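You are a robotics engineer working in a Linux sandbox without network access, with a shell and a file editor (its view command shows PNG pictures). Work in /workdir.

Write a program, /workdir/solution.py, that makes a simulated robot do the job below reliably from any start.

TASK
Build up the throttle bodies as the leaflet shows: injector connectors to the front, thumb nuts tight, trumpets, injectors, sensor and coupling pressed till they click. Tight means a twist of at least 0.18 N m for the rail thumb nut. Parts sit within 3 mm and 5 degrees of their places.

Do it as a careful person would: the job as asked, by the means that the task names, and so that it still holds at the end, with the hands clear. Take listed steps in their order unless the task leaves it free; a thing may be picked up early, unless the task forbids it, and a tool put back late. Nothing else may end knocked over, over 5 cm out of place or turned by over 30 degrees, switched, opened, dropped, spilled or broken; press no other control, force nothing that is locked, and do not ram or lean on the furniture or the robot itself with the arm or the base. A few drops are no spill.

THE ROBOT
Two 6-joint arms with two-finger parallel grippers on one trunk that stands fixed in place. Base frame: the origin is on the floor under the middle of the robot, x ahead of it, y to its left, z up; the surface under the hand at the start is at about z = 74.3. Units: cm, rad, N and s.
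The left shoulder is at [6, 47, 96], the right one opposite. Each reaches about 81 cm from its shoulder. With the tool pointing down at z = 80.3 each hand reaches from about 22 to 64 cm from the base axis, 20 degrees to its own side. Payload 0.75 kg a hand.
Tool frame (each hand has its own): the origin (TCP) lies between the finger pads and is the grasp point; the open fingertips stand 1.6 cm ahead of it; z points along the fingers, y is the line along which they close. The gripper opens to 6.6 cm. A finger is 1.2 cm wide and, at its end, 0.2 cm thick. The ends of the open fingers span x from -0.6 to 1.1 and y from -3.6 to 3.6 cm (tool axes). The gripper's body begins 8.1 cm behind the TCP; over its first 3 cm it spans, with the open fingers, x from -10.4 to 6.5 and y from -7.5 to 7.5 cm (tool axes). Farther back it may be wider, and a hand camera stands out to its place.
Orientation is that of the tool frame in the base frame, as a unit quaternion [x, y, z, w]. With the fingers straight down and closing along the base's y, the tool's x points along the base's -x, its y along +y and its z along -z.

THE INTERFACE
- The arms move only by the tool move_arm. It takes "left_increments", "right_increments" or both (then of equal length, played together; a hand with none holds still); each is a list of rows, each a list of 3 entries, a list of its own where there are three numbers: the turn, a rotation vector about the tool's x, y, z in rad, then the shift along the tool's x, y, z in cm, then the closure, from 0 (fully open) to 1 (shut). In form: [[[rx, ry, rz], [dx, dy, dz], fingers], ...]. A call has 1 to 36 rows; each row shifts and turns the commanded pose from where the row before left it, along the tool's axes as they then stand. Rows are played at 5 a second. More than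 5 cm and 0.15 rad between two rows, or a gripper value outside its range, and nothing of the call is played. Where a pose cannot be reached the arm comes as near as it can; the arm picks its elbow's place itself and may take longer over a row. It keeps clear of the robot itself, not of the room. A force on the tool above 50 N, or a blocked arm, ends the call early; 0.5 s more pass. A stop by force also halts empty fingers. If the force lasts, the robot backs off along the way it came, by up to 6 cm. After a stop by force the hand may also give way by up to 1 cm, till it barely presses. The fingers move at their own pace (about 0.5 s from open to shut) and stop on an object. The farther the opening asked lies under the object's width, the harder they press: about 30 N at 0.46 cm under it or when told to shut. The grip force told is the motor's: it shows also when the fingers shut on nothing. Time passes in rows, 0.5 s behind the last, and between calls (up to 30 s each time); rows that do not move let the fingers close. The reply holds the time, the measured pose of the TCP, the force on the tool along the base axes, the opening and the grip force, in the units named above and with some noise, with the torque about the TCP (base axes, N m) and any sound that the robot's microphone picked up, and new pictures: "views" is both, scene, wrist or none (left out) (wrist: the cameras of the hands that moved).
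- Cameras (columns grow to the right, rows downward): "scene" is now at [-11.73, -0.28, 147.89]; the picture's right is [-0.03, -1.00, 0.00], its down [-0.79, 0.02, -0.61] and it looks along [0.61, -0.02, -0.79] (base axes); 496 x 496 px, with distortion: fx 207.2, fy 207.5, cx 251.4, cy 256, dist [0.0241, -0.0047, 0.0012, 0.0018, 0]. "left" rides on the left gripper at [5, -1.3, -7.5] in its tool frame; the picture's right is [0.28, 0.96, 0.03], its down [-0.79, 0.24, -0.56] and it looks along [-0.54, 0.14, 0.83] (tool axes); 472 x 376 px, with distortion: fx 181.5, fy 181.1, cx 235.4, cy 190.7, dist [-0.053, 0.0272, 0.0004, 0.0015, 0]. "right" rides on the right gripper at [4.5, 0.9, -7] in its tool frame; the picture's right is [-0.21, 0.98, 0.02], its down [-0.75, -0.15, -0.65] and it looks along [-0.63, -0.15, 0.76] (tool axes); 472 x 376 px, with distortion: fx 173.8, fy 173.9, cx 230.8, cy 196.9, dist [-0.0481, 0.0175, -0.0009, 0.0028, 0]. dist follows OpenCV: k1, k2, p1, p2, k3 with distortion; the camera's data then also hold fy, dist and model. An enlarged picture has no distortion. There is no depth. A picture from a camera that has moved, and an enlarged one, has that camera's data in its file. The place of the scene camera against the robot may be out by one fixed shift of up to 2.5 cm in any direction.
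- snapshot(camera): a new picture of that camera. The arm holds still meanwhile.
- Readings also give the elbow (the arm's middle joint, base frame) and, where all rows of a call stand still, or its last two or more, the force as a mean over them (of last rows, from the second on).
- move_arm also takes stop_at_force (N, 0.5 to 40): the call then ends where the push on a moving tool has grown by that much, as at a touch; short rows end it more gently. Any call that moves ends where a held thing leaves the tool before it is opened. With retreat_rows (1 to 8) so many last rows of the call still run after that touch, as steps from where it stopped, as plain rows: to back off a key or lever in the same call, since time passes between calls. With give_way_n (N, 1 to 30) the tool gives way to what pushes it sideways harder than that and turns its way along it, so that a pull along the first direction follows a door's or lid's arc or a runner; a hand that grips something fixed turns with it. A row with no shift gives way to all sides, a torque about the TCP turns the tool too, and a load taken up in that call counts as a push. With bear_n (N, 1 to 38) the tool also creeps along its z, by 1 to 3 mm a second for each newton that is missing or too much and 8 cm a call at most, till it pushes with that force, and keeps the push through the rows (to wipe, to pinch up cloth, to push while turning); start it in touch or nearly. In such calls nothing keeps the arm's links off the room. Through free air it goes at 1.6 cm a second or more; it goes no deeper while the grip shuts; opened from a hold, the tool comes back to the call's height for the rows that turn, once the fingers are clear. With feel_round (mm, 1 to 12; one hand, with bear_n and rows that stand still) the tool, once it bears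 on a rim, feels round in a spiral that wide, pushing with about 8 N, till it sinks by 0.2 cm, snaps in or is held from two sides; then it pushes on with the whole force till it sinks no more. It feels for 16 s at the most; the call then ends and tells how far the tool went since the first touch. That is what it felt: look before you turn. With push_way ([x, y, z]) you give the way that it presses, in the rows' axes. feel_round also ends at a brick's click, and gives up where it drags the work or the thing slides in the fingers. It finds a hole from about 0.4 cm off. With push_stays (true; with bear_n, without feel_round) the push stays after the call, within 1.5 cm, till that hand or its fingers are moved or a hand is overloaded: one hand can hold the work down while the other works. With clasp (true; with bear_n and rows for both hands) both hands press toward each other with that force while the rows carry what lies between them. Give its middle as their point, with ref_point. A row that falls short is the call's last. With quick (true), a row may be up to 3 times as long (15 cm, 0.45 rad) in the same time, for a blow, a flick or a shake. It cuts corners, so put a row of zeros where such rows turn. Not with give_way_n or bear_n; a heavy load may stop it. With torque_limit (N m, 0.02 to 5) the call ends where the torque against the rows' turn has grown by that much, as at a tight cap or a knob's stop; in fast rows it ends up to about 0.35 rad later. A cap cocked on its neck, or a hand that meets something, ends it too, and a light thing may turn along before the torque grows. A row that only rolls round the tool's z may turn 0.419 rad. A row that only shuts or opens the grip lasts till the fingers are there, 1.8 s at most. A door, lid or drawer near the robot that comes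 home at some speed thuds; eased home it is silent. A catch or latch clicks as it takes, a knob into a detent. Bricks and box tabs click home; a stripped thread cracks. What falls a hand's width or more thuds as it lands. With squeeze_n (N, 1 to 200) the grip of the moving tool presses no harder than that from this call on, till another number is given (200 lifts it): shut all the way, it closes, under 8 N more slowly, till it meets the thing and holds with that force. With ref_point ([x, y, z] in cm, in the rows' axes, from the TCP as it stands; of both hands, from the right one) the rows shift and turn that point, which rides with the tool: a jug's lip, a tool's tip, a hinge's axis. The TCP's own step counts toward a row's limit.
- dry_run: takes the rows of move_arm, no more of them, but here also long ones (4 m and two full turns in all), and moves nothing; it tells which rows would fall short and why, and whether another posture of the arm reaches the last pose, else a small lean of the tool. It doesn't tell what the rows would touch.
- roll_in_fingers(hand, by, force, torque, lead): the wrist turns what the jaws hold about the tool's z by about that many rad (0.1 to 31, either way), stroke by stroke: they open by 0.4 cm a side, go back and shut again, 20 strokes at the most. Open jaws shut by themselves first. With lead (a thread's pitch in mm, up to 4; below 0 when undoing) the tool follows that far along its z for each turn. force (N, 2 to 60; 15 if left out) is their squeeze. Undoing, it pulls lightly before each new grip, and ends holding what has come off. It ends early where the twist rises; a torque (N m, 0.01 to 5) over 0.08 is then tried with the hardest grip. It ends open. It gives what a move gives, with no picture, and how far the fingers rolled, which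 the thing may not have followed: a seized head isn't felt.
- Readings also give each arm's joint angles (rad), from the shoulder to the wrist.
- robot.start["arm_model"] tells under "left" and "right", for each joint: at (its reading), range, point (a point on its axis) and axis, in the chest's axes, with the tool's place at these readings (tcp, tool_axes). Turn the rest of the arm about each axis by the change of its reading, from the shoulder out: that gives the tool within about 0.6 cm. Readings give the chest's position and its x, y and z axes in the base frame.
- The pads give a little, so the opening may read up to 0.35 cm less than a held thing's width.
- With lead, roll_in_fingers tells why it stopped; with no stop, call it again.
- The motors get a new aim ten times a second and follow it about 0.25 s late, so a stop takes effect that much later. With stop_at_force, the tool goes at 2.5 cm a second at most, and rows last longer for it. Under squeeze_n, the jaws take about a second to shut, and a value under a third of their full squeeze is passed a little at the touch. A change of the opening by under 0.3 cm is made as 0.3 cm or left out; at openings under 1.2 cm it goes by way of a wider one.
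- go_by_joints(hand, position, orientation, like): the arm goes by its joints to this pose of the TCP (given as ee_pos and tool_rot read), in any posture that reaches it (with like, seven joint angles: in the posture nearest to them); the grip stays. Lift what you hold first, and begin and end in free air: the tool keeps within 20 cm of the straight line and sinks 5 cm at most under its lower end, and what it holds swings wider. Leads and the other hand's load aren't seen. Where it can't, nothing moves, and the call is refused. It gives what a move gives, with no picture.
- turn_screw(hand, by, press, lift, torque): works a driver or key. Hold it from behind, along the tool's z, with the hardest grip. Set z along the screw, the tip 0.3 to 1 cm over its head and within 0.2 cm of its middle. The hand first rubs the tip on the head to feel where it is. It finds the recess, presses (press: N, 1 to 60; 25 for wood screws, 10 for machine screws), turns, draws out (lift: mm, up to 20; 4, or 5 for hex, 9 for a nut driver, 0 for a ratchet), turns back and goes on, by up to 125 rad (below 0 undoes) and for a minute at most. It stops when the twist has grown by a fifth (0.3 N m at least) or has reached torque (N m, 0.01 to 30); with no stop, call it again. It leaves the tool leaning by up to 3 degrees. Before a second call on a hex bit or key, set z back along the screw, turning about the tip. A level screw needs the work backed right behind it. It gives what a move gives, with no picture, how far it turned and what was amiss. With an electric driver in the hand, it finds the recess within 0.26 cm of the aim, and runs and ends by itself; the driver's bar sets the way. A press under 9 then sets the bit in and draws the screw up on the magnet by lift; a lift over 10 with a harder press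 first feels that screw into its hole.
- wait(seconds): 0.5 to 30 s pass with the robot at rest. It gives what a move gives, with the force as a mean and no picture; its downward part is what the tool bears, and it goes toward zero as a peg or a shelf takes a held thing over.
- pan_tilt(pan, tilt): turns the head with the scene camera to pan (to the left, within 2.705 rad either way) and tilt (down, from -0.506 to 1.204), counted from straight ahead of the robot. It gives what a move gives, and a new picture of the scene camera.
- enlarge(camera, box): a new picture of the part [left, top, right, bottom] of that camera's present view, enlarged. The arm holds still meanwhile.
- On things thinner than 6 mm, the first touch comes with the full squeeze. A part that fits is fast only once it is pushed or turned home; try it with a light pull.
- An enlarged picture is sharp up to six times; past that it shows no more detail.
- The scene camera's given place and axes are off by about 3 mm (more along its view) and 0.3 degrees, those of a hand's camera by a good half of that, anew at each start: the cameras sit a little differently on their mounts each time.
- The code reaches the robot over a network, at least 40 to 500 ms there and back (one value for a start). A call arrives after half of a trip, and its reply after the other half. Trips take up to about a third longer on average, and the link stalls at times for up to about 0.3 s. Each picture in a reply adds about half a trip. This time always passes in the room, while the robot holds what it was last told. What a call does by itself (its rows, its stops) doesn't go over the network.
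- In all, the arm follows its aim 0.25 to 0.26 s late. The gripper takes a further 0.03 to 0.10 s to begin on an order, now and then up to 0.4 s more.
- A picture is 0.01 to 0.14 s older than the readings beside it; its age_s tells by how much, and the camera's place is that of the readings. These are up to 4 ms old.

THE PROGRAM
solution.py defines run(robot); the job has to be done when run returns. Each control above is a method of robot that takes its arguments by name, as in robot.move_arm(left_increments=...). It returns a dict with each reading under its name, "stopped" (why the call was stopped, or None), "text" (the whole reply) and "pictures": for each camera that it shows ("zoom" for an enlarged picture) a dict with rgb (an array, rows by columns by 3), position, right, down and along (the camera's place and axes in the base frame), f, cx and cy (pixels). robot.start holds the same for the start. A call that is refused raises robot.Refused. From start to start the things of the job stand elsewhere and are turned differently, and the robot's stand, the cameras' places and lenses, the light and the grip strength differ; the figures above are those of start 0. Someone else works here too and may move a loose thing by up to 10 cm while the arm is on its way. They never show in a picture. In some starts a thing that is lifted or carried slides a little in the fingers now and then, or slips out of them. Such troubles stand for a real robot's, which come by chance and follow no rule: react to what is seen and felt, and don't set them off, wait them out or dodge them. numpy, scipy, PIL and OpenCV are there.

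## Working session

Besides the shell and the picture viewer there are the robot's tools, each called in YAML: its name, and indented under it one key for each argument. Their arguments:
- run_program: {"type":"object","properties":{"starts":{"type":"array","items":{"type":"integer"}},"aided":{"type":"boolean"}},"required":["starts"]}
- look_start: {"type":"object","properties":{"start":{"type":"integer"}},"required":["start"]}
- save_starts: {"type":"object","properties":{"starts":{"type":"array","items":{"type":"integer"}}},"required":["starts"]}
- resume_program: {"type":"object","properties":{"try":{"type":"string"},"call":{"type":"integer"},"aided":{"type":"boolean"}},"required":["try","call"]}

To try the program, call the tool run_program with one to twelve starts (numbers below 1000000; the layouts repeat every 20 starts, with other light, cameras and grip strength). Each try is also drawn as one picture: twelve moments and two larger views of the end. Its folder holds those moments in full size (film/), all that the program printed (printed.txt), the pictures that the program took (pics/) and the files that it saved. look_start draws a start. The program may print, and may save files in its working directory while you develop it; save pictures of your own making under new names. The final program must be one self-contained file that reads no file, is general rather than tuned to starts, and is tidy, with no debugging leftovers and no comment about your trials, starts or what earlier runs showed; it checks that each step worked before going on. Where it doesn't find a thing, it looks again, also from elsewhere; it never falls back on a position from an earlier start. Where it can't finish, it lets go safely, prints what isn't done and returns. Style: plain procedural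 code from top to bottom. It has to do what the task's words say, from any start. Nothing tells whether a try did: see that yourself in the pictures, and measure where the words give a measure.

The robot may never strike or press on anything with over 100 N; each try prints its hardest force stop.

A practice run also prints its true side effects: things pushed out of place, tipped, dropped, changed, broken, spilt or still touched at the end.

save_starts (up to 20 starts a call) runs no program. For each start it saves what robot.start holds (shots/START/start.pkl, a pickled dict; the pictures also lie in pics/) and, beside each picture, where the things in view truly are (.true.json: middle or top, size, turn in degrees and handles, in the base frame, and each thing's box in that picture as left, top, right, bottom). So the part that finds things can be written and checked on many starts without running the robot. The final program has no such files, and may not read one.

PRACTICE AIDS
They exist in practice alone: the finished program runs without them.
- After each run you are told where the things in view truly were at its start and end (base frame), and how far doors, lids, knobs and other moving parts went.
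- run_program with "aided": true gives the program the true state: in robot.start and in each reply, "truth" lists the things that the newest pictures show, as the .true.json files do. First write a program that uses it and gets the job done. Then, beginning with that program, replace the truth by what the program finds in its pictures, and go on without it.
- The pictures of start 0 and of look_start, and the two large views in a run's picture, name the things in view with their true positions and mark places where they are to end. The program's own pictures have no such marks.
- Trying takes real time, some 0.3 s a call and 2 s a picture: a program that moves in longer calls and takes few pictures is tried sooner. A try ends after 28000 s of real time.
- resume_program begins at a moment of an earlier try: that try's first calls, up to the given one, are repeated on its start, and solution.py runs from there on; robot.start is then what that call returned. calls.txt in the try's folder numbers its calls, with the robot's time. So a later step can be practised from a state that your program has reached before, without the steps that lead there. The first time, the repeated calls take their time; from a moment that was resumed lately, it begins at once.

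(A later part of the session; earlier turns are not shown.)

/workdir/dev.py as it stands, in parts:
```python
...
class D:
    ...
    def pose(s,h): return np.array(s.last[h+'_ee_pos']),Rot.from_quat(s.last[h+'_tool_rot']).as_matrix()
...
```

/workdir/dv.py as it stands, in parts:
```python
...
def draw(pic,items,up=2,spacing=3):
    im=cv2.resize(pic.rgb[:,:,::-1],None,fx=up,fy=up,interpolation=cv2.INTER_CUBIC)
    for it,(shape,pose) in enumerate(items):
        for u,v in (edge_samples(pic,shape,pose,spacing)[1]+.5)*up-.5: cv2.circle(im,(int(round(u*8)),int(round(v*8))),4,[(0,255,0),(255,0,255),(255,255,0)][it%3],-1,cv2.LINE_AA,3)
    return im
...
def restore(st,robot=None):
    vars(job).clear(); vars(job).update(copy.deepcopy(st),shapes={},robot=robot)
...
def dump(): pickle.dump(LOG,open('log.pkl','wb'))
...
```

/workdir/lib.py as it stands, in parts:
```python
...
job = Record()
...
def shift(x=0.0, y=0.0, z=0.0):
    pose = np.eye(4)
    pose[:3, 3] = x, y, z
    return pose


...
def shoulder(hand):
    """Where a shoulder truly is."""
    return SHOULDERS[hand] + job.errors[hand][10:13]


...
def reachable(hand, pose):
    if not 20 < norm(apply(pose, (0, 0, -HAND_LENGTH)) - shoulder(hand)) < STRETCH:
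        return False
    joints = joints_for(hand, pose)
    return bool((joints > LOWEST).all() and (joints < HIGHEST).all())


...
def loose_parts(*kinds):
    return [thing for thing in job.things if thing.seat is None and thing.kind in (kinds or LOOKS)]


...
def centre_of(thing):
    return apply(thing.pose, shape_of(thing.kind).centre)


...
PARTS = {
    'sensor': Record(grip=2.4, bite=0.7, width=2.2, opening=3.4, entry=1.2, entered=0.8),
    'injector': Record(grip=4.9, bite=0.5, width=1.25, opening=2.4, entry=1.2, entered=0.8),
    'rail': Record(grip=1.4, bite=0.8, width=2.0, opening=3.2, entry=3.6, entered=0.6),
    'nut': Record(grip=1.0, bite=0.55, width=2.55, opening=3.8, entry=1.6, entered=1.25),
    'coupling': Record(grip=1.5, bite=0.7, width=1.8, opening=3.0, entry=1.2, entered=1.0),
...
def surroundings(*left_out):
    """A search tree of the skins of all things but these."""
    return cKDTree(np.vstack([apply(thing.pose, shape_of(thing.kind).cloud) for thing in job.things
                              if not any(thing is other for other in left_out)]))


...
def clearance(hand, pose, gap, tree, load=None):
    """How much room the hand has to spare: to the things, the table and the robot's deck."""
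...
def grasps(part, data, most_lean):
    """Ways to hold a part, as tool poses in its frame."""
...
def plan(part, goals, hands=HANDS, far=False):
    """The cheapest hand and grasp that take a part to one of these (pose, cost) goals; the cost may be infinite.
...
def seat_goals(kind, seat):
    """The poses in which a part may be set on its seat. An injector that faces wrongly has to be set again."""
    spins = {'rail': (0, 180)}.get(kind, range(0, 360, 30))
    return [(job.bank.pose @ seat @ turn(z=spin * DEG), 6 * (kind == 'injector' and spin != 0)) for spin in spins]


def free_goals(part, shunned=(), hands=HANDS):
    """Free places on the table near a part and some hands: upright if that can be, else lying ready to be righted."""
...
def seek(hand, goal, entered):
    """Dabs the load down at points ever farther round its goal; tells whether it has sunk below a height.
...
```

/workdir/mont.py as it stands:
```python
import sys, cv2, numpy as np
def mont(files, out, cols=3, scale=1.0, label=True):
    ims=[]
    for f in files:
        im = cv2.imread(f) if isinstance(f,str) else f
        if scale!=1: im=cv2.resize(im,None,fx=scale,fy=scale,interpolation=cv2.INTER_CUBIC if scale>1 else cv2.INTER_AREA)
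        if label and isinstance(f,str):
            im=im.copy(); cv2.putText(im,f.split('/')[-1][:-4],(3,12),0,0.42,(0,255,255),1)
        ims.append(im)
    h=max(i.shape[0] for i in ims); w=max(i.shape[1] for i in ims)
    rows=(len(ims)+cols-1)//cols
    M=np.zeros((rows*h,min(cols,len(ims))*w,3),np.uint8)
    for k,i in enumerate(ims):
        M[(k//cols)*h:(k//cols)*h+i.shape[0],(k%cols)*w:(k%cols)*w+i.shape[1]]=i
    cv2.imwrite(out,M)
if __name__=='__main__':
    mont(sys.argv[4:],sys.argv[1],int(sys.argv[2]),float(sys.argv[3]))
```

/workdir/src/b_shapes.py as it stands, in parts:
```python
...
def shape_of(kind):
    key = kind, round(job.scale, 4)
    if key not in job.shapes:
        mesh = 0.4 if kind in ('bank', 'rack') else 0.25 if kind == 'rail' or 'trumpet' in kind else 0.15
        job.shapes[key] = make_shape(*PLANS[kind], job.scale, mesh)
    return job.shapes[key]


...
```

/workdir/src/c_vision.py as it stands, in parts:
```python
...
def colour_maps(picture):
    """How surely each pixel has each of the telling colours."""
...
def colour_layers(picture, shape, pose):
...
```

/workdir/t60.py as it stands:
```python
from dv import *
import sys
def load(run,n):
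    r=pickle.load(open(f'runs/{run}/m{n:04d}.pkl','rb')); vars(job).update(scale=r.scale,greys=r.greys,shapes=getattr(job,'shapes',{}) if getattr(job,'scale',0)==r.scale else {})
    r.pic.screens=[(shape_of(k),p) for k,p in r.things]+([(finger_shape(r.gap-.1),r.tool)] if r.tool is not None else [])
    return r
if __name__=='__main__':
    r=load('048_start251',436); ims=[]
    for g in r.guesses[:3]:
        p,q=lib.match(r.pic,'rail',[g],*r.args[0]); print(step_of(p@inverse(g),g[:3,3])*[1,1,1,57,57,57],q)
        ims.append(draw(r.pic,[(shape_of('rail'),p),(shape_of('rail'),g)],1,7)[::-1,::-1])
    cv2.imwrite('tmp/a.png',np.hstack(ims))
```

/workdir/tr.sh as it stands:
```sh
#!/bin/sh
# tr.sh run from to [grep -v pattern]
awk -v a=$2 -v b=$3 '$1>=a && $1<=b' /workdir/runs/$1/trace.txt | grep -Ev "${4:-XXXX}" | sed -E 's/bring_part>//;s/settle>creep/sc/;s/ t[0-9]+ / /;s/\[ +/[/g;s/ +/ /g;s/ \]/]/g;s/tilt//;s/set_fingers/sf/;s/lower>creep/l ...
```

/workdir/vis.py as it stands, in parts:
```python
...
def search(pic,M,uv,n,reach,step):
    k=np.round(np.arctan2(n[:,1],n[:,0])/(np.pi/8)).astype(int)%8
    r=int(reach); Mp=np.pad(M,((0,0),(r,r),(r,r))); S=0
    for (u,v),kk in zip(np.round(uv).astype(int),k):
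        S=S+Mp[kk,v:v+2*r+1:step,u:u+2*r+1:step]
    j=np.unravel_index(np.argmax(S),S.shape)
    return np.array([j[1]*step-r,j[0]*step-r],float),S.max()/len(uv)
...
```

View /workdir/tmp/a.png

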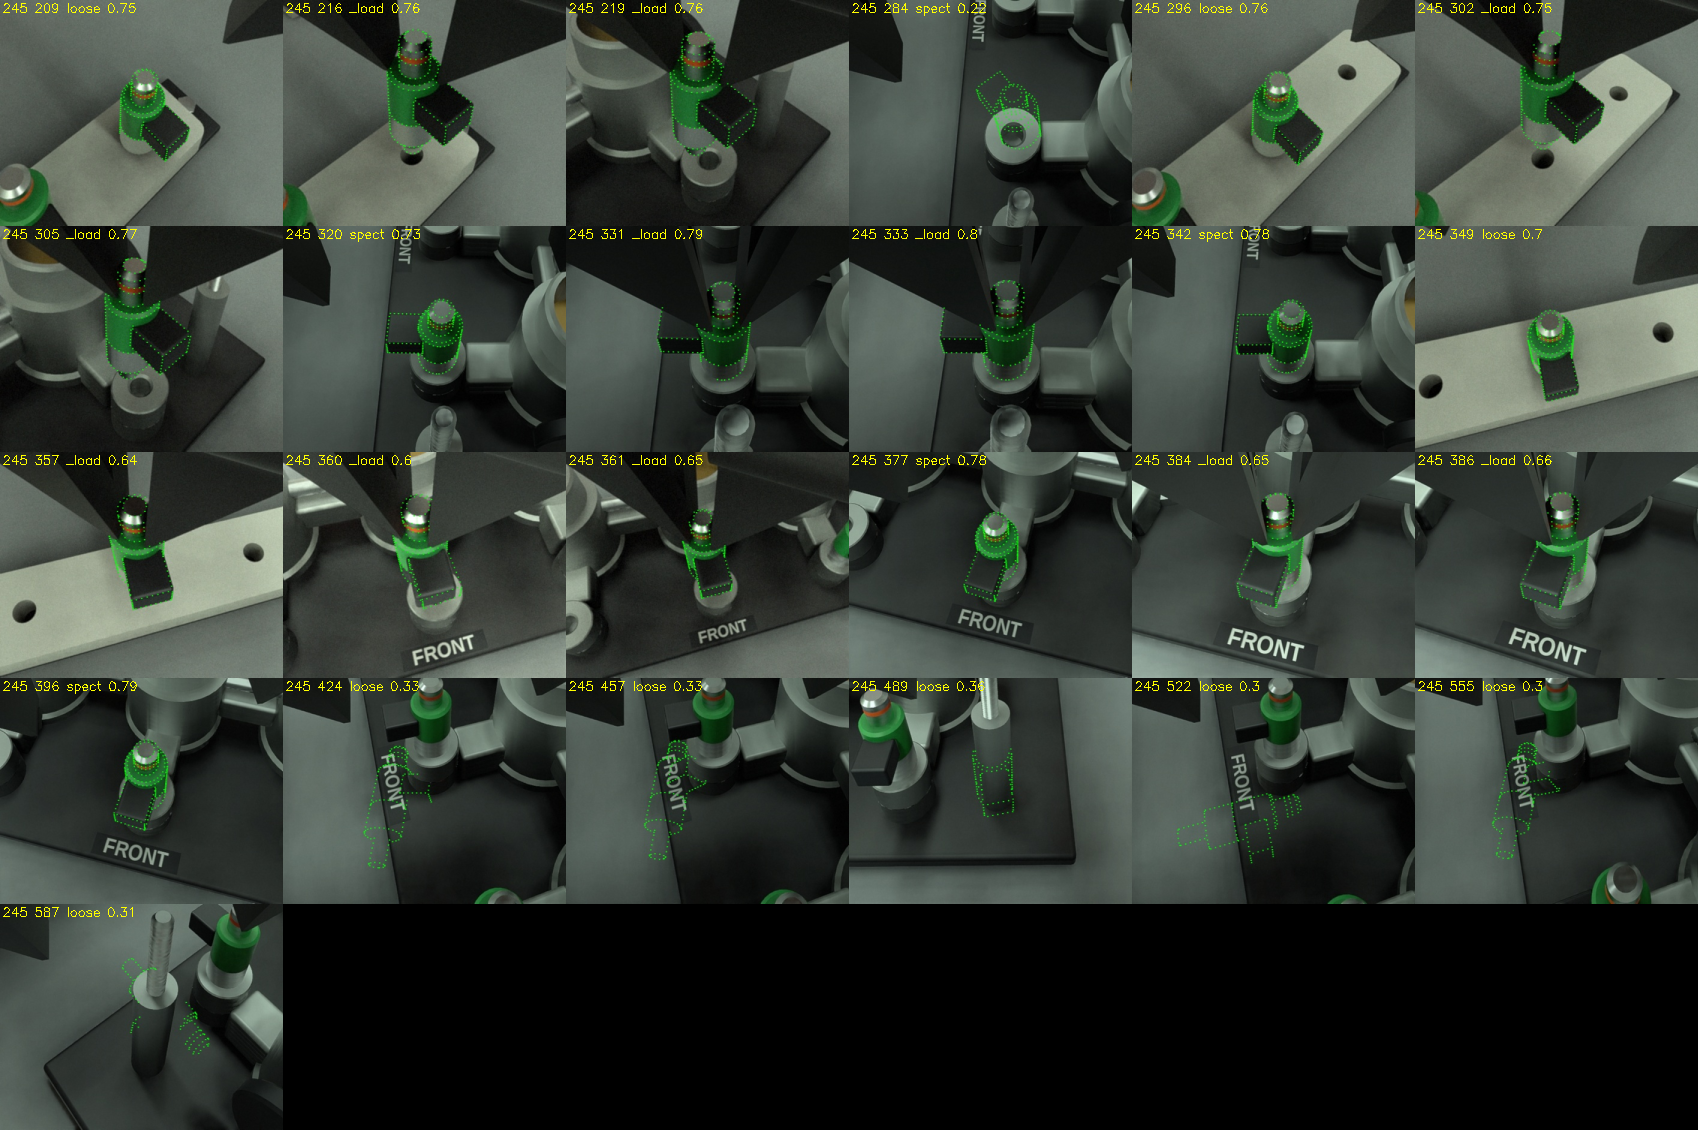

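```bash
cd /workdir && ./tr.sh 048_start245 205 236 'identify' | cut -c1-105 | head -40; ./tr.sh 048_start245 303 316 'identify' | cut -c1-105;  grep -E 'SEE (see_l|inspect)|PRINT|grip>set_f|EVENT|MARK' runs/048_start249/trace.txt | awk '$1>355 && $1<480' | sed -E 's/ t[0-9]+ / /;s/\[ +/[/g;s/ +/ /g' | cut -c1-110 | head -24
```

```text
207 SEE bank_in s bank [0.68 0.29 0.02 -0.02 -0. -0.29] q 0.7
208 pick>grip>travel l - p[-24.45 24.63 9.47] [13.3 7.8] yaw-147.0 F[2 -1 3] gap4.46 g0.0 T-0.04 
209 SEE see_loose l injector [-0.6 0.12 -0.16 0.68 0.25 -0.75] q 0.75
210 grip>sc l - p[-24.28 24.49 7.7] [12.5 7.5] yaw-148.5 F[2 -1 2] gap2.38 g0.2 T-0.03 
211 grip>sc l - p[-24.14 24.53 5.72] [11.9 7.5] yaw-148.7 F[3 -1 3] gap2.38 g0.1 T-0.04 
212 grip>sc l - p[-23.95 24.47 4.34] [12.8 6.9] yaw-148.4 F[-4 2 3] gap2.38 g0.0 T-0.03 
213 grip>sc l - p[-23.8 24.76 4.52] [13.1 7.6] yaw-148.4 F[5 -3 -3] gap2.38 g0.1 T-0.03 
214 pick>grip>sf l - p[-23.8 24.76 4.52] [13.1 7.6] yaw-148.4 F[1 0 -1] gap1.37 g33.0 T0.02 
215 pick>creep l injector p[-24.15 24.58 2.44] [1. -0.1] yaw1.8 F[0 1 -5] gap1.37 g32.7 T0.07 
216 SEE see_load l injector [-0.01 0.04 0.14 -0.48 1.75 -0.61] q 0.76
217 insert>travel l injector p[7.1 -3.4 5.38] [-0.7 -0.1] yaw-0.4 F[2 -3 2] gap1.37 g33.4 T0.02 
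218 SEE see_bank l bank [-0.29 -0.55 0.31 0.27 -0.3 0.16] q 0.66
219 SEE see_load l injector [-0.06 0.08 0.05 -0.1 -0.2 0.1] q 0.76
220 insert>sc l injector p[6.85 -3.34 3.61] [-1.4 -0.1] yaw0.0 F[-2 4 3] gap1.37 g32.4 T0.01 
221 insert>sc l injector p[7.16 -3.21 3.79] [-2.2 -0.8] yaw0.2 F[5 -13 -2] gap1.37 g33.4 T-0.01 
222 seek>lo l injector p[7.3 -3.23 3.84] [-2.2 -1.3] yaw0.1 F[1 -1 2] gap1.37 g33.0 T0.07 
223 seek>lo l injector p[7.3 -3.37 3.53] [-2.1 -1.1] yaw-0.3 F[-1 4 1] gap1.37 g32.8 T-0.01 
224 seek>lo l injector p[7.28 -3.41 3.41] [-2.2 -0.6] yaw-0.4 F[-5 10 4] gap1.37 g33.4 T0.03 
225 seek>lo l injector p[7.3 -3.38 3.41] [-2.3 -0.6] yaw-0.3 F[-3 4 5] gap1.37 g33.0 T0.01 
226 seek>lo l injector p[7.44 -3.31 3.41] [-2.6 -0.8] yaw-0.0 F[-3 2 8] gap1.37 g33.2 T0.0 
227 insert>seek>creep l injector p[6.75 -2.84 3.64] [-1.5 -0.7] yaw0.2 F[1 -2 -4] gap1.37 g32.8 T-0.03 
228 seek>lo l injector p[6.89 -3.19 3.41] [-1.3 -0.6] yaw0.2 F[-4 12 1] gap1.37 g32.6 T-0.01 
229 seek>lo l injector p[7.12 -3.17 3.4] [-1.8 -0.7] yaw-0.0 F[-2 10 3] gap1.37 g32.9 T-0.02 
230 seek>lo l injector p[7.4 -3.2 3.33] [-2.5 -0.7] yaw-0.2 F[3 -4 4] gap1.37 g32.9 T0.05 
231 insert>seek>creep l injector p[7.41 -3.3 3.99] [-2.6 -0.7] yaw-0.2 F[6 -15 -3] gap1.37 g32.5 T-0.03 
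232 seek>lo l injector p[7.31 -3.27 3.95] [-2.3 -1.1] yaw-0.1 F[-1 3 2] gap1.37 g32.5 T0.0 
233 seek>lo l injector p[7.23 -3.31 3.63] [-2. -1.1] yaw-0.0 F[-1 4 2] gap1.37 g33.0 T0.02 
234 seek>lo l injector p[7.23 -3.37 3.42] [-2.1 -0.6] yaw0.1 F[-2 6 3] gap1.37 g33.5 T0.01 
235 seek>lo l injector p[7.33 -3.36 3.42] [-2.2 -0.3] yaw-0.4 F[-4 13 6] gap1.37 g33.2 T0.07 
236 seek>lo l injector p[7.63 -3.14 3.38] [-2.9 -1.2] yaw0.0 F[0 0 7] gap1.37 g33.0 T0.02 
303 insert>travel l injector p[7.27 -3.3 5.21] [-0.6 -0.1] yaw-0.3 F[1 -2 3] gap0.72 g32.7 T0.01 
304 SEE see_bank l bank [-0.3 -0.54 0.3 0.45 0.37 0.49] q 0.68
305 SEE see_load l injector [-0.05 0.1 0.14 -0.47 -0.03 -0.21] q 0.77
306 insert>sc l injector p[6.76 -3.16 3.51] [-1.4 -0.7] yaw0.5 F[-4 9 1] gap0.72 g33.4 T-0.01 
307 insert>sc l injector p[7.04 -3.32 3.56] [-1.9 -0.7] yaw0.2 F[1 -4 -2] gap0.72 g33.0 T0.01 
308 insert>sc l injector p[7.18 -3.35 3.59] [-2.2 -0.7] yaw0.1 F[5 -13 -3] gap0.72 g32.8 T0.01 
309 seek>lo l injector p[7.19 -3.28 3.38] [-2. -1.] yaw-0.4 F[-2 11 3] gap0.72 g32.8 T0.03 
310 seek>lo l injector p[7.16 -3.25 2.97] [-2. -0.7] yaw-0.3 F[0 0 2] gap0.72 g33.1 T0.0 
311 seek>lo l injector p[7.22 -3.22 2.62] [-2. -0.8] yaw-0.3 F[1 -2 4] gap0.72 g33.4 T-0.02 
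312 insert>draw_off>relax l injector p[7.25 -3.21 2.96] [-1.9 -0.7] yaw-0.1 F[-4 12 -2] gap0.72 g32.7 T-0
313 insert>draw_off>sf l - p[7.44 -3.1 7.31] [15.1 8.6] yaw-148.7 F[-3 10 -1] gap2.45 g0.0 T-0.02 
314 insert>draw_off>creep l - p[6.96 -3.19 10.14] [15.4 8.5] yaw-148.5 F[4 -15 -2] gap2.45 g0.1 T-0.02 
316 hover>park>travel l - p[-63.18 5.56 24.94] [0.3 0.3] yaw-69.8 F[1 0 4] gap2.45 g0.0 T-0.01 
361 SEE inspect r injector [0.05 0.09 -1.5 -0.05 -0.04 -4. ] q 0.79
361 MARK 2
368 SEE see_loose l injector [0.16 -0.02 -0.11 0.05 0.06 -4.13] q 0.75
375 pick>grip>set_fingers l - p[-20.21 35.21 4.6 ] tilt[18.3 26.2] yaw-126.0 F[9 -4 -1] gap0.69 g32.8 T-0.05 
377 SEE see_load l injector [0.24 -0.25 0.14 5.86 7.84 2.02] q 0.69
393 SEE see_loose l nut [0.09 -0.12 0.12 -0.14 0.16 0.05] q 0.59
397 pick>grip>set_fingers l - p[-29. 12.1 0.49] tilt[0.6 0.4] yaw-120.1 F[-3 2 3] gap2.27 g32.8 T-0.01 
399 SEE see_load l nut [-0.05 -0.05 -0.04 0.67 0.6 -0.08] q 0.68
416 SEE see_loose l nut [0.19 -0.1 0.13 -0.03 0.05 0.01] q 0.6
420 pick>grip>set_fingers l - p[-29.51 13.67 0.58] tilt[0.8 0.5] yaw-120.6 F[-1 0 3] gap2.27 g32.7 T0.0 
422 SEE see_load l nut [-0.03 -0.02 -0.03 0.51 0.66 -0.04] q 0.7
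438 SEE see_loose l nut [0.08 -0.1 0.13 -0.05 0.11 0.02] q 0.6
444 pick>grip>set_fingers l - p[-29.67 13.65 0.31] tilt[0.6 0.5] yaw-120.7 F[-3 2 2] gap2.27 g32.8 T0.0 
446 SEE see_load l nut [0.07 0.07 -0.07 0.35 0.62 -0. ] q 0.68
461 SEE see_loose l nut [0.23 -0.22 0.12 -0.05 0.09 0.01] q 0.59
465 pick>grip>set_fingers l - p[-29.55 13.83 0.5 ] tilt[0.6 1.1] yaw-119.5 F[1 0 3] gap2.27 g33.7 T0.02 
467 SEE see_load l nut [0.04 0.14 -0.05 0.46 0.74 -0.02] q 0.72
```

```bash
cd /workdir && cat > dabs.py <<'E'
import sys,re,glob,collections
res=collections.defaultdict(list)
for pre in sys.argv[1:]:
  for d in sorted(glob.glob(f'runs/{pre}*')):
    n=0
    for l in open(d+'/trace.txt'):
        w=l.split()
        if len(w)>4 and re.search('insert>seek(>creep)?$',w[2]): n+=1
        if len(w)>4 and w[2].endswith('insert>draw_off>relax'): res[w[4]].append(n); n=0
for k,v in res.items(): print(k,v)
E
python3 dabs.py 042 048; ./tr.sh 048_start249 367 392 'identify' | cut -c1-105; grep -E 'SEE (see_l|inspect)|PRINT|grip>set_f|EVENT|MARK' runs/048_start241/trace.txt | awk '$1>930 && $1<1130' | sed -E 's/ t[0-9]+ / /;s/\[ +/[/g;s/ +/ /g' | cut -c1-110 | head -34
```

```text
sensor [1, 0, 0, 3, 0, 3, 0, 0, 1, 1, 0, 1, 0, 3, 0, 3, 2, 2, 0, 3]
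injector [0, 0, 0, 0, 0, 0, 0, 0, 0, 0, 0, 1, 0, 0, 0, 0, 1, 0, 0, 0, 0, 9, 1, 0, 0, 0, 0, 0, 0, 9, 0, 0, 0, 0, 0, 0, 2, 0, 0, 1, 0, 0, 0, 0, 0, 0, 0, 0, 0, 0, 0, 0, 0, 0, 0, 0, 0, 0, 0, 0, 0, 1, 0]
rail [3, 0, 0, 2, 17, 2, 2, 5, 0, 12, 0, 0, 4, 5, 5]
nut [0, 2, 1, 0, 3, 1, 0, 0, 8, 0, 3, 1, 3, 0, 3, 5, 1, 5, 3, 2, 1, 2, 3, 5, 1, 1, 0, 0, 0, 0]
coupling [2, 0, 0, 0, 0, 0, 9, 1, 0, 1, 0, 0, 4, 0, 0]
ring [0, 0, 0, 0, 0, 0, 0, 0, 0]
short [0, 0, 0, 0, 0, 0, 2, 0, 0, 0, 0, 0, 0, 0, 0, 0]
long [0, 0, 0, 0, 0, 0, 0, 0, 0]
367 pick>grip>travel l - p[-21.04 33.7 9.31] [14.7 23.5] yaw-122.1 F[2 -1 3] gap4.51 g0.0 T-0.03 
368 SEE see_loose l injector [0.16 -0.02 -0.11 0.05 0.06 -4.13] q 0.75
369 grip>sc l - p[-20.66 34.34 7.23] [17. 23.7] yaw-125.4 F[-7 3 2] gap2.42 g0.2 T-0.03 
370 grip>sc l - p[-20.31 35.04 5.91] [18.1 25.5] yaw-125.6 F[-3 1 2] gap2.42 g0.1 T0.01 
371 grip>sc l - p[-20.4 35.29 4.48] [18.1 25.8] yaw-125.9 F[-4 2 2] gap2.42 g0.0 T-0.05 
372 grip>sc l - p[-20.3 35.45 4.48] [18.5 26.4] yaw-125.9 F[3 -2 2] gap2.42 g0.1 T-0.05 
373 grip>sc l - p[-20.37 35.23 4.33] [18.3 25.8] yaw-125.8 F[1 -1 -4] gap2.42 g0.1 T0.03 
374 grip>sc l - p[-20.28 35.22 4.47] [18. 26.1] yaw-126.0 F[5 -2 -5] gap2.42 g0.1 T-0.02 
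375 pick>grip>sf l - p[-20.21 35.21 4.6] [18.3 26.2] yaw-126.0 F[9 -4 -1] gap0.69 g32.8 T-0.05 
376 pick>creep l injector p[-20.35 35.02 2.64] [0.2 -0.] yaw-5.9 F[2 0 -4] gap0.69 g33.0 T0.03 
377 SEE see_load l injector [0.24 -0.25 0.14 5.86 7.84 2.02] q 0.69
378 set_aside>put_down>travel l injector p[-44.21 18.34 2.42] [6.2 7.8] yaw-4.1 F[2 -1 2] gap0.69 g32.8 T
379 put_down>sc l injector p[-44.15 18.12 0.78] [6.2 8.5] yaw-4.1 F[-2 1 3] gap0.69 g33.6 T-0.19 
380 put_down>lo l injector p[-44.02 18.36 0.48] [5.9 7.9] yaw-4.1 F[-1 0 2] gap0.69 g33.1 T-0.15 
381 put_down>lo l injector p[-43.93 18.36 0.14] [5.9 7.9] yaw-4.5 F[-2 0 3] gap0.69 g33.3 T-0.04 
382 put_down>lo l injector p[-43.92 18.37 0.14] [5.8 7.9] yaw-4.5 F[-3 1 7] gap0.69 g32.8 T-0.13 
383 put_down>lo l injector p[-43.91 18.59 0.11] [6.2 7.6] yaw-3.5 F[-1 2 9] gap0.69 g32.6 T-0.14 
384 put_down>draw_off>relax l injector p[-43.9 18.62 0.15] [6.2 7.6] yaw-3.6 F[-2 -2 1] gap0.69 g33.5 T0.
385 put_down>draw_off>sf l - p[-43.72 18.82 4.18] [17.4 26.7] yaw-126.1 F[-3 -1 0] gap2.39 g0.0 T0.08 
386 put_down>draw_off>creep l - p[-45.17 17.75 7.1] [14.9 24.1] yaw-125.6 F[4 -1 -5] gap2.39 g0.1 T0.07 
387 survey>park>travel l - p[-62.03 7.31 27.18] [-0.4 0.4] yaw-69.8 F[0 0 4] gap2.39 g0.1 T-0.01 
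390 SEE bank_in s bank [0. -0.22 0.01 -0. -0.01 0.08] q 0.62
390 SEE still_there s injector [-0.06 -0.03 -0. 0. 0. -0.01] q 0.12
392 pick>grip>travel l - p[-29.37 11.87 5.48] [-0. 0.3] yaw-121.0 F[2 -1 2] gap4.49 g0.0 T-0.01 
936 SEE see_loose r long trumpet [-0.26 0.14 0.06 -0.32 0.88 -0.03] q 0.54
941 pick>grip>set_fingers r - p[37.85 20.03 4.74] tilt[0.3 -0.3] yaw-90.2 F[-3 0 2] gap5.29 g32.9 T-0.04 
943 SEE see_load r long trumpet [0.1 0.01 0.11 -0.18 -0.4 0.01] q 0.51
944 SEE see_load r long trumpet [0.1 0.01 0.11 -0.21 -0.4 0.01] q 0.52
947 SEE see_load r long trumpet [-0.1 0.05 0.09 0.86 1.62 -0.02] q 0.41
948 SEE see_load r long trumpet [-0.1 0.05 0.08 0.83 1.55 -0.01] q 0.42
948 PRINT Trying again: the long trumpet is not in the fingers as it should be
951 SEE see_load r long trumpet [-0.1 0.06 0.13 0.87 1.68 -0.02] q 0.41
952 SEE see_load r long trumpet [-0.09 0.06 0.12 0.86 1.62 -0.02] q 0.43
969 SEE see_loose r long trumpet [-0.04 -0.03 -0. -0.58 0.63 -0.02] q 0.53
973 pick>grip>set_fingers r - p[11.59 13.07 4.93] tilt[0.2 0.2] yaw-45.6 F[-3 -3 5] gap5.15 g33.1 T0.04 
975 SEE see_load r long trumpet [0.03 -0.02 0.05 0.02 -0.26 0.02] q 0.54
976 SEE see_load r long trumpet [0.03 -0.02 0.06 -0. -0.32 0.03] q 0.53
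979 SEE see_load r long trumpet [-0.04 0.02 0.13 -0.31 0.04 0.03] q 0.41
980 SEE see_load r long trumpet [-0.05 0.02 0.12 -0.33 -0.05 0.04] q 0.42
980 PRINT Trying again: the long trumpet is not in the fingers as it should be
983 SEE see_load r long trumpet [-0.03 0.02 0.13 -0.32 0.02 0.03] q 0.4
984 SEE see_load r long trumpet [-0.03 0.02 0.13 -0.34 -0.07 0.04] q 0.43
1001 SEE see_loose r long trumpet [0.14 0.13 0.31 -0.39 1.02 0.07] q 0.45
1001 PRINT Trying again: the long trumpet is not where it was
1015 SEE see_loose r long trumpet [-0.23 0.21 0.05 -0.54 0.65 0.04] q 0.53
1019 pick>grip>set_fingers r - p[11.41 13.33 4.87] tilt[0.1 0.2] yaw-60.0 F[1 0 3] gap5.29 g33.2 T0.03 
1021 SEE see_load r long trumpet [-0.01 0.04 0.13 -0.22 -0.24 0.05] q 0.51
1022 SEE see_load r long trumpet [0.01 0.03 -0.03 0.04 -0.26 0.01] q 0.56
1025 SEE see_load r long trumpet [-0.05 0.01 0.14 -0.32 0.02 0.02] q 0.4
1026 SEE see_load r long trumpet [-0.05 0.01 0.13 -0.26 -0.04 0.02] q 0.42
1026 PRINT Trying again: the long trumpet is not in the fingers as it should be
1029 SEE see_load r long trumpet [-0.02 0.01 0.13 -0.36 -0.03 0.03] q 0.39
1030 SEE see_load r long trumpet [-0.02 0.01 0.12 -0.3 -0.08 0.03] q 0.41
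1047 SEE see_loose r long trumpet [-0. -0.07 0. -0.56 0.63 -0.02] q 0.54
1053 pick>grip>set_fingers r - p[11.48 13.17 4.63] tilt[-0.1 0.5] yaw-44.9 F[-4 -3 2] gap5.04 g33.1 T-0.01 
1055 SEE see_load r long trumpet [0. 0.04 0.1 -0.14 -0.48 0.08] q 0.51
1056 SEE see_load r long trumpet [-0.01 0.03 0.24 -0.36 -0.25 0.1 ] q 0.49
1059 SEE see_load r long trumpet [-0.01 0.02 0.1 -0.3 -0.17 0.06] q 0.39
```

```bash
cd /workdir && cat > t61.py <<'E'
from t60 import *
import glob,os
ims=[]
for d in sorted(glob.glob('runs/048*')+glob.glob('runs/042*')):
    run=os.path.basename(d); out=[]
    for l in open(d+'/trace.txt'):
        w=l.split()
        if w[1]=='SEE' and w[2] in('see_loose','see_load') and w[4]=='long' and len(out)<5:
            r=load(run,int(w[0])); sh=shape_of(r.kind); pic=r.pic
            _,found,_=fit([pic],sh,r.pose,[.01]*6,reaches=(3,))
            lay=colour_layers(pic,sh,r.pose); px=tuple(lay[0][1].round().astype(int).T[::-1])
            hsv=cv2.cvtColor((pic.rgb/job.greys[pic.camera]).astype(np.float32),cv2.COLOR_RGB2HSV)[px]
            out.append(f"{w[2][4:]} q{r.q:.2f} e{found:.2f} h{np.median(hsv[:,0]):.0f}")
            if run.endswith(('241','243')) and len(out) in(1,2,4): ims.append(draw(pic,[(sh,r.pose)],1,7)[::-1,::-1])
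    if out: print(run[-3:],' | '.join(out[:4]))
mont(ims,'tmp/a.png',3)
E
rm -f tmp/a.png; python3 t61.py; grep -n "def trumpet" -A10 src/b_shapes.py; grep -n "trumpet'" src/b_shapes.py
```

```text
224 loose q0.67 e0.79 h32 | load q0.73 e0.89 h33 | load q0.64 e0.89 h29
236 loose q0.65 e0.68 h30 | load q0.74 e0.76 h31 | loose q0.61 e0.70 h30 | load q0.70 e0.73 h33
241 loose q0.54 e0.93 h25 | load q0.51 e0.71 h27 | load q0.52 e0.74 h27 | load q0.41 e0.75 h20
243 loose q0.90 e0.96 h41 | load q0.72 e0.67 h42 | load q0.63 e0.70 h33
246 loose q0.79 e0.92 h31 | load q0.75 e0.84 h32 | load q0.57 e0.75 h26 | load q0.57 e0.78 h27
248 loose q0.89 e0.97 h40 | load q0.78 e0.73 h42 | load q0.75 e0.72 h36
250 loose q0.77 e0.76 h44 | load q0.72 e0.77 h44 | load q0.71 e0.73 h40
253 loose q0.74 e0.66 h36 | load q0.73 e0.66 h37 | load q0.75 e0.74 h33
254 loose q0.80 e0.90 h33 | load q0.68 e0.71 h35 | loose q0.79 e0.90 h33 | load q0.81 e0.83 h35
258 loose q0.69 e0.62 h39 | load q0.76 e0.73 h40 | load q0.78 e0.75 h35
57:def trumpet(height, colour):
58-    smooth = colour.upper()
59-    return [(0, 0, [(2.05, 0, colour), (2.3, 0, colour), (2.3, height - 1.2, smooth), (2.42, height - 0.6, smooth),
60-                    (2.6, height - 0.2, smooth), (2.8, height - 0.2, colour), (2.8, height - 0.1, smooth),
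61-                    (2.6, height, colour), (1.7, height - 1.0, smooth), (1.7, 1.0, colour), (2.05, 1.0, smooth),
62-                    (2.05, 0, smooth)])]
63-
64-
65-BODY_X, BODY_Y, RAIL_Y, STUD_X, SENSOR_XY = (7.5, 0, -7.5), 2.2, -3.4, (11.5, -11.5), (-13.0, 3.0)
66-BODY = [(2.68, 0.8, 's'), (2.68, 1.12, 's'), (2.5, 1.3, 'S'), (2.5, 6.22, 's'), (2.4, 6.32, 'S'), (1.98, 6.32, 'S'),
67-        (1.98, 7.87, 's'), (1.86, 8.0, 'S'), (1.62, 8.0, 's'), (1.62, 4.8, 'N'), (0, 4.8, 'y')]
92:    'short trumpet': (trumpet(4.0, 'b'), []),
93:    'long trumpet': (trumpet(6.2, 'y'), []),
100:        mesh = 0.4 if kind in ('bank', 'rack') else 0.25 if kind == 'rail' or 'trumpet' in kind else 0.15
```

View /workdir/tmp/a.png

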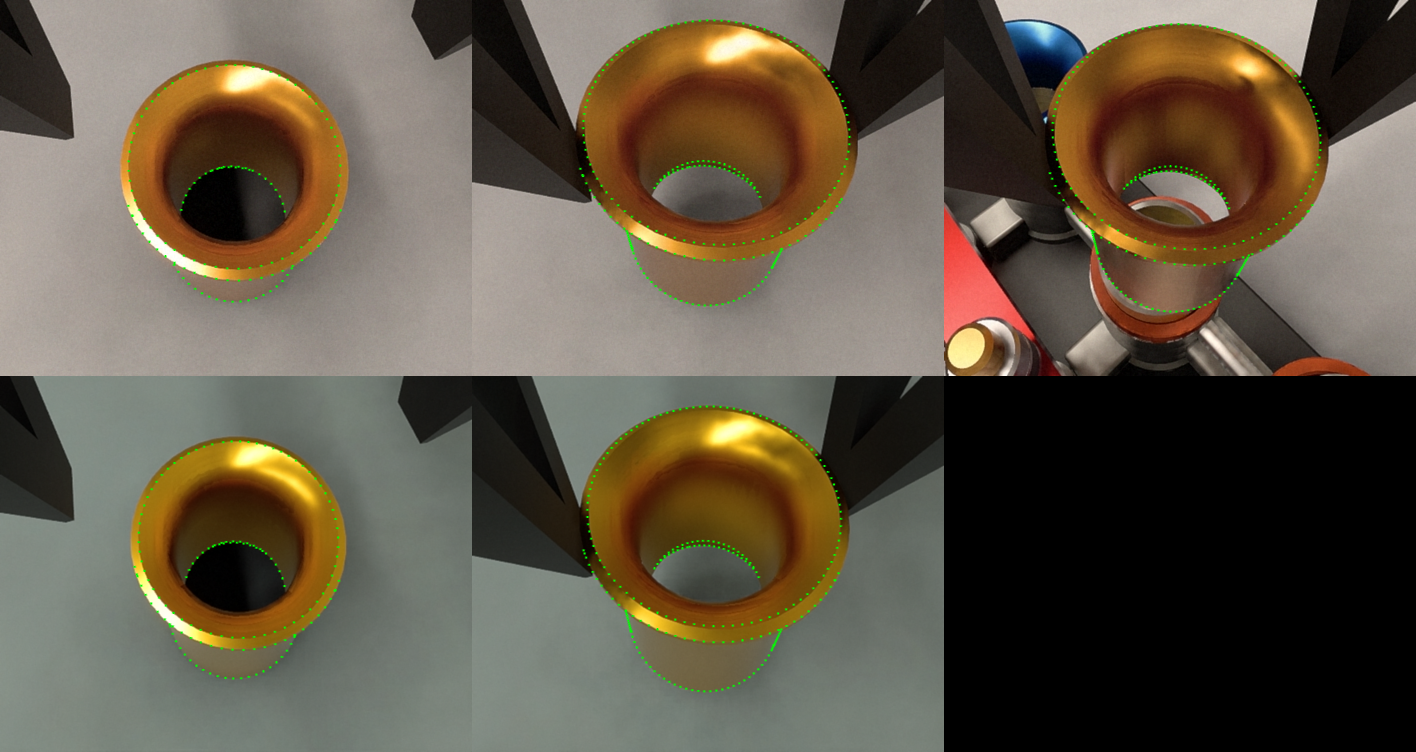

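```bash
cd /workdir && cat > t62.py <<'E'
from t60 import *
import glob,os,collections
from multiprocessing import Pool
def one(d):
    run=os.path.basename(d); out=[]; seen=collections.Counter()
    for f in sorted(glob.glob(d+'/m*.pkl')):
        r=pickle.load(open(f,'rb')); key=(r.kind,r.who,r.pic.camera[0]=='s')
        if r.q<.38 or r.who=='shed_rail' or seen[key]>(30 if r.kind=='bank' else 3): continue
        seen[key]+=1
        r=load(run,r.n); sh=shape_of(r.kind); pic=r.pic; maps=colour_maps(pic)
        hsv=cv2.cvtColor((pic.rgb/job.greys[pic.camera]).astype(np.float32),cv2.COLOR_RGB2HSV)
        hs={}
        for im,px,w in colour_layers(pic,sh,r.pose):
            c=[k for k in maps if maps[k] is im][0]
            if c in 'roygba' and len(px)>12: hs[c]=np.median((hsv[tuple(px.round().astype(int).T[::-1])][:,0]+60)%360-60)
        out.append((key,run,r.n,r.q,hs))
    return out
res=sum(Pool(8).map(one,sorted(glob.glob('runs/048*')+glob.glob('runs/042*')+glob.glob('runs/039*'))),[])
pickle.dump(res,open('tmp/hues.pkl','wb'))
for key in sorted({r[0] for r in res}):
    rs=[r for r in res if r[0]==key]
    print(key,len(rs),'q',np.percentile([r[3] for r in rs],[0,5,50]),{c:np.percentile([r[4][c] for r in rs if c in r[4]],[2,50,98]).round().tolist() for c in {c for r in rs for c in r[4]}})
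E
nproc; python3 t62.py | cut -c1-170
```

```text
2
('bank', 'bank_in', True) 304 q [0.38 0.58 0.68] {}
('bank', 'see_bank', False) 682 q [0.39 0.5  0.64] {}
('bank', 'see_rail', True) 48 q [0.54 0.55 0.58] {}
('bank', 'survey', True) 352 q [0.6  0.63 0.68] {}
('coupling', 'inspect', False) 1 q [0.71 0.71 0.71] {'y': [45.0, 45.0, 45.0]}
('coupling', 'see_load', False) 64 q [0.47 0.65 0.74] {'y': [32.0, 41.0, 49.0]}
('coupling', 'see_loose', False) 43 q [0.77 0.78 0.83] {'y': [32.0, 43.0, 50.0]}
('coupling', 'still_there', True) 2 q [0.39 0.39 0.4 ] {'y': [44.0, 45.0, 45.0]}
('injector', 'inspect', False) 103 q [0.67 0.71 0.76] {'g': [117.0, 130.0, 145.0]}
('injector', 'see_load', False) 104 q [0.63 0.68 0.76] {'g': [117.0, 130.0, 146.0]}
('injector', 'see_loose', False) 90 q [0.68 0.7  0.77] {'g': [112.0, 129.0, 146.0]}
('injector', 'still_there', True) 5 q [0.48 0.48 0.5 ] {'g': [126.0, 133.0, 136.0]}
('long trumpet', 'inspect', False) 12 q [0.48 0.5  0.56] {'y': [20.0, 25.0, 29.0]}
('long trumpet', 'see_load', False) 33 q [0.41 0.48 0.71] {'y': [20.0, 33.0, 44.0]}
('long trumpet', 'see_loose', False) 19 q [0.45 0.52 0.69] {'y': [22.0, 32.0, 44.0]}
('nut', 'inspect', False) 38 q [0.51 0.55 0.69] {}
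('nut', 'see_load', False) 87 q [0.44 0.57 0.71] {}
('nut', 'see_loose', False) 54 q [0.57 0.59 0.72] {}
('rack', 'find_rack', True) 28 q [0.78 0.79 0.83] {}
('rail', 'inspect', False) 19 q [0.47 0.61 0.78] {'r': [-6.0, 4.0, 12.0]}
('rail', 'see_load', False) 69 q [0.43 0.49 0.79] {'r': [-8.0, 3.0, 11.0]}
('rail', 'see_loose', False) 36 q [0.62 0.7  0.87] {'r': [-8.0, 1.0, 10.0]}
('ring', 'inspect', False) 24 q [0.45 0.48 0.75] {'o': [17.0, 20.0, 27.0]}
('ring', 'see_loose', False) 82 q [0.6  0.63 0.89] {'o': [8.0, 20.0, 29.0]}
('sensor', 'inspect', False) 1 q [0.85 0.85 0.85] {'y': [44.0, 44.0, 44.0]}
('sensor', 'see_load', False) 65 q [0.7  0.77 0.85] {'y': [34.0, 46.0, 57.0]}
('sensor', 'see_loose', False) 28 q [0.59 0.61 0.75] {'y': [38.0, 47.0, 57.0]}
('short trumpet', 'inspect', False) 19 q [0.65 0.66 0.68] {'b': [209.0, 216.0, 223.0]}
('short trumpet', 'see_load', False) 43 q [0.61 0.69 0.77] {'b': [214.0, 222.0, 231.0]}
('short trumpet', 'see_loose', False) 23 q [0.72 0.73 0.88] {'b': [214.0, 221.0, 229.0]}
```

```bash
cd /workdir && cat > t63.py <<'E'
import pickle,cv2
from mont import mont
res=pickle.load(open('tmp/hues.pkl','rb')); ims=[]; last=None
for key,run,n,q,hs in res:
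    if key[0] in('rail','nut','coupling') and not key[2] and q<.56 and last!=(run,n-1):
        im=cv2.resize(cv2.imread(f'runs/{run}/v{n:04d}.jpg'),None,fx=.7,fy=.7,interpolation=cv2.INTER_AREA); cv2.putText(im,f'{run} {n} {key[1]} {q:.2f} {[round(h) for h in hs.values()]}',(2,12),0,.42,(0,255,255)); ims.append(im)
    last=run,n
print(len(ims)); mont(ims[:15],'tmp/a.png',5)
E
rm -f tmp/a.png; python3 t63.py
```

```text
5
```

View /workdir/tmp/a.png

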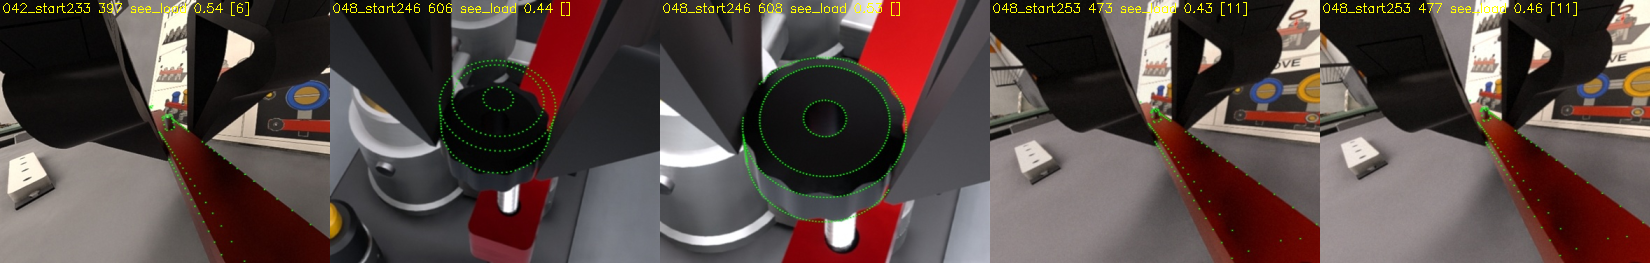

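```bash
cd /workdir && ./tr.sh 048_start250 946 966 'identify' | cut -c1-125; cat > t64.py <<'E'
from dv import *
L=pickle.load(open('runs/048_start249/log.pkl','rb')); restore(L['states']['3'][1])
for t in job.things: print(t.kind,centre_of(t),t.pose[:3,2],t.seat is not None)
print(shoulder('left'),job.table)
p=[t for t in lib.loose_parts('injector')][0]
tree=surroundings(p); d=PARTS['injector']
for g in grasps(p,d,56):
    P=p.pose@g
    print(P[:3,2],reachable('left',P),round(clearance('left',P,2.4,tree),2),end=' | ')
G=free_goals(p); print(len(G),[round(c,1) for _,c in G[:5]]); print(plan(p,G).cost, plan(p,seat_goals('injector',shift(-7.5*job.scale,-3.4*job.scale,2.4*job.scale))).cost)
E
python3 t64.py | cut -c1-1500
```

```text
946 SEE inspect r long trumpet [0.03 0.12 -1.28 -1.12 1.25 -0.07] q 0.56
946 SITS long trumpet [-0.06 2.06 7.01] [-0.5 0.2] 150.2
947 push_home>sc r - p[0.02 2.03 13.12] [-0.4 -0.2] yaw-29.5 F[-2 -2 3] gap3.98 g0.1 T-0.02 
948 push_home>sc r - p[0.06 2.12 13.21] [-0.3 -0.] yaw-29.9 F[0 -1 -4] gap3.98 g0.0 T0.0 
949 push_home>sc r - p[-0.08 2.03 13.17] [-0.2 0.4] yaw-29.6 F[3 3 -2] gap3.98 g0.0 T-0.04 
950 push_home>lo r - p[-0.16 2.06 12.64] [-0.1 -0.1] yaw-29.5 F[-5 -8 -1] gap3.98 g0.1 T-0.01 
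951 push_home>lo r - p[-0.19 2.08 12.63] [-0.2 -0.] yaw-29.6 F[-5 -7 2] gap3.98 g0.4 T-0.02 
952 push_home>lo r - p[-0.3 2.14 12.63] [-0.5 0.1] yaw-29.4 F[-4 -5 6] gap4.0 g0.2 T-0.02 
953 push_home>press r - p[-0.32 2.05 12.51] [-0.6 -0.1] yaw-29.6 F[-3 -3 10] gap3.97 g0.0 T-0.01 
954 push_home>press r - p[-0.39 1.96 12.48] [-0.6 -0.1] yaw-29.4 F[-5 -6 14] gap3.94 g0.0 T-0.02 
955 push_home>press r - p[-0.39 1.94 12.47] [-0.6 -0.2] yaw-29.4 F[-4 -4 17] gap3.94 g0.0 T-0.02 
956 push_home>press r - p[-0.4 1.92 12.45] [-0.6 -0.2] yaw-29.4 F[-2 1 22] gap3.92 g0.1 T-0.04 
957 push_home>press r - p[-0.45 1.96 12.43] [-0.7 -0.1] yaw-29.4 F[1 4 27] gap3.86 g0.0 T0.01 
958 push_home>press r - p[-0.45 1.96 12.43] [-0.7 -0.1] yaw-29.7 F[-3 -2 28] gap3.86 g0.0 T-0.03 
959 push_home>press r - p[-0.45 1.93 12.44] [-0.7 -0.2] yaw-29.6 F[-2 -1 32] gap3.85 g0.1 T-0.03 
960 push_home>press r - p[-0.45 1.9 12.42] [-0.7 -0.3] yaw-29.4 F[0 3 37] gap3.84 g0.0 T-0.07 
961 push_home>press r - p[-0.44 1.9 12.43] [-0.7 -0.3] yaw-29.4 F[-1 0 38] gap3.83 g0.1 T-0.06 
962 push_home>press r - p[-0.44 1.9 12.42] [-0.7 -0.3] yaw-29.4 F[0 2 43] gap3.83 g0.0 T0.0 
963 EVENT move_arm {'stops so far': '1, the hardest at 50 N', 'stopped in row 3 (right hand)': 'the force on the tool passed 
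963 push_home>press r - p[-0.45 1.77 12.41] [-0.7 -0.7] yaw-29.6 F[2 4 49] gap3.85 g0.1 T0.01 
963 PRINT Trying again: a move was stopped: stopped in row 3 (right hand): the force on the tool passed its limit at 50 N (th
964 EVENT go_by_joints {'stops so far': '1, the hardest at 50 N'} 
965 EVENT move_arm {'stops so far': '1, the hardest at 50 N'} 
965 recover>relax r - p[-0.61 1.82 12.56] [-0.9 -0.1] yaw-29.3 F[3 4 -2] gap4.06 g0.0 T-0.01 
966 EVENT move_arm {'stops so far': '1, the hardest at 50 N'} 
966 recover>sf r - p[-0.67 1.84 12.58] [-1. -0.] yaw-29.3 F[3 4 -2] gap5.54 g0.0 T-0.01 
bank [29.69 -3.8  78.18] [0. 0. 1.] True
rail [52.74 26.09 74.81] [-0.  0.  1.] False
long trumpet [ 60.54 -26.78  76.22] [ 0. -0.  1.] False
short trumpet [ 56.96 -35.93  75.2 ] [ 0. -0.  1.] False
short trumpet [ 56.1  -52.35  75.2 ] [ 0. -0.  1.] False
ring [ 33.06 -39.37  73.65] [-0.  0.  1.] False
ring [ 43.   -34.    73.65] [0. 0. 1.] False
ring [ 68.9  -37.41  73.65] [0. 0. 1.] False
injector [ 26.04 -10.8   78.08] [0. 0. 1.] True
injector [26.01 -3.82 78.08] [0. 0. 1.] True
rack [64.96 23.76 74.18] [-0.  0.  1.] False
sensor [32.42  8.33 77.52] [0. 0. 1.] True
coupling [39.   18.   74.92] [0. 0. 1.] False
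nut [47.71 16.47 74.03] [0. 0. 1.] False
nut [43.   26.   74.03] [0. 0. 1.] False
injector [50.1  37.88 74.08] [ 0.54 -0.84  0.  ] False
[ 4.95 48.17 95.27] 73.33240711951302
[ 0.15 -0.23 -0.96] True 0.07 | [ 0.08 -0.12 -0.99] True 0.09 | [ 0. -0. -1.] True 0.06 | [-0.08  0.12 -0.99] True 0.11 | [-0.15  0.23 -0.96] True 0.05 | [-0.22  0.34 -0.91] True 0.03 | [-0.29  0.45 -0.85] True 0.07 | [-0.35  0.54 -0.77] True -0.24 | [-0.4   0.63 -0.67] False -0.67 | [-0.45  0.7  -0.56] False -0.88 | [-0.15  0.23 -0.96] True 0.07 | [-0.08  0.12 -0.99] True 0.06 | [ 0. -0. -1.] True 0.06 | [ 0.08 -0.12 -0.99] True 0.04 | [ 0.15 -0.23 -0.96] True 0.09 | [ 0.22 -0.34 -0.91] True 0.07 | [ 0.29 -0.45 -0.85] True 0.08 | [ 0.35 -0.54 -0.77] True 0.11 | [ 0.4  -0.63 -0.67] True 0.16 | [ 0.45 -0.7  -0.56] True -0.88 | 144 [np.float64(28.1), np.float64(28.1), np.float64(28.1), np.float64(28.1), np.float64(28.1)]
inf inf
```

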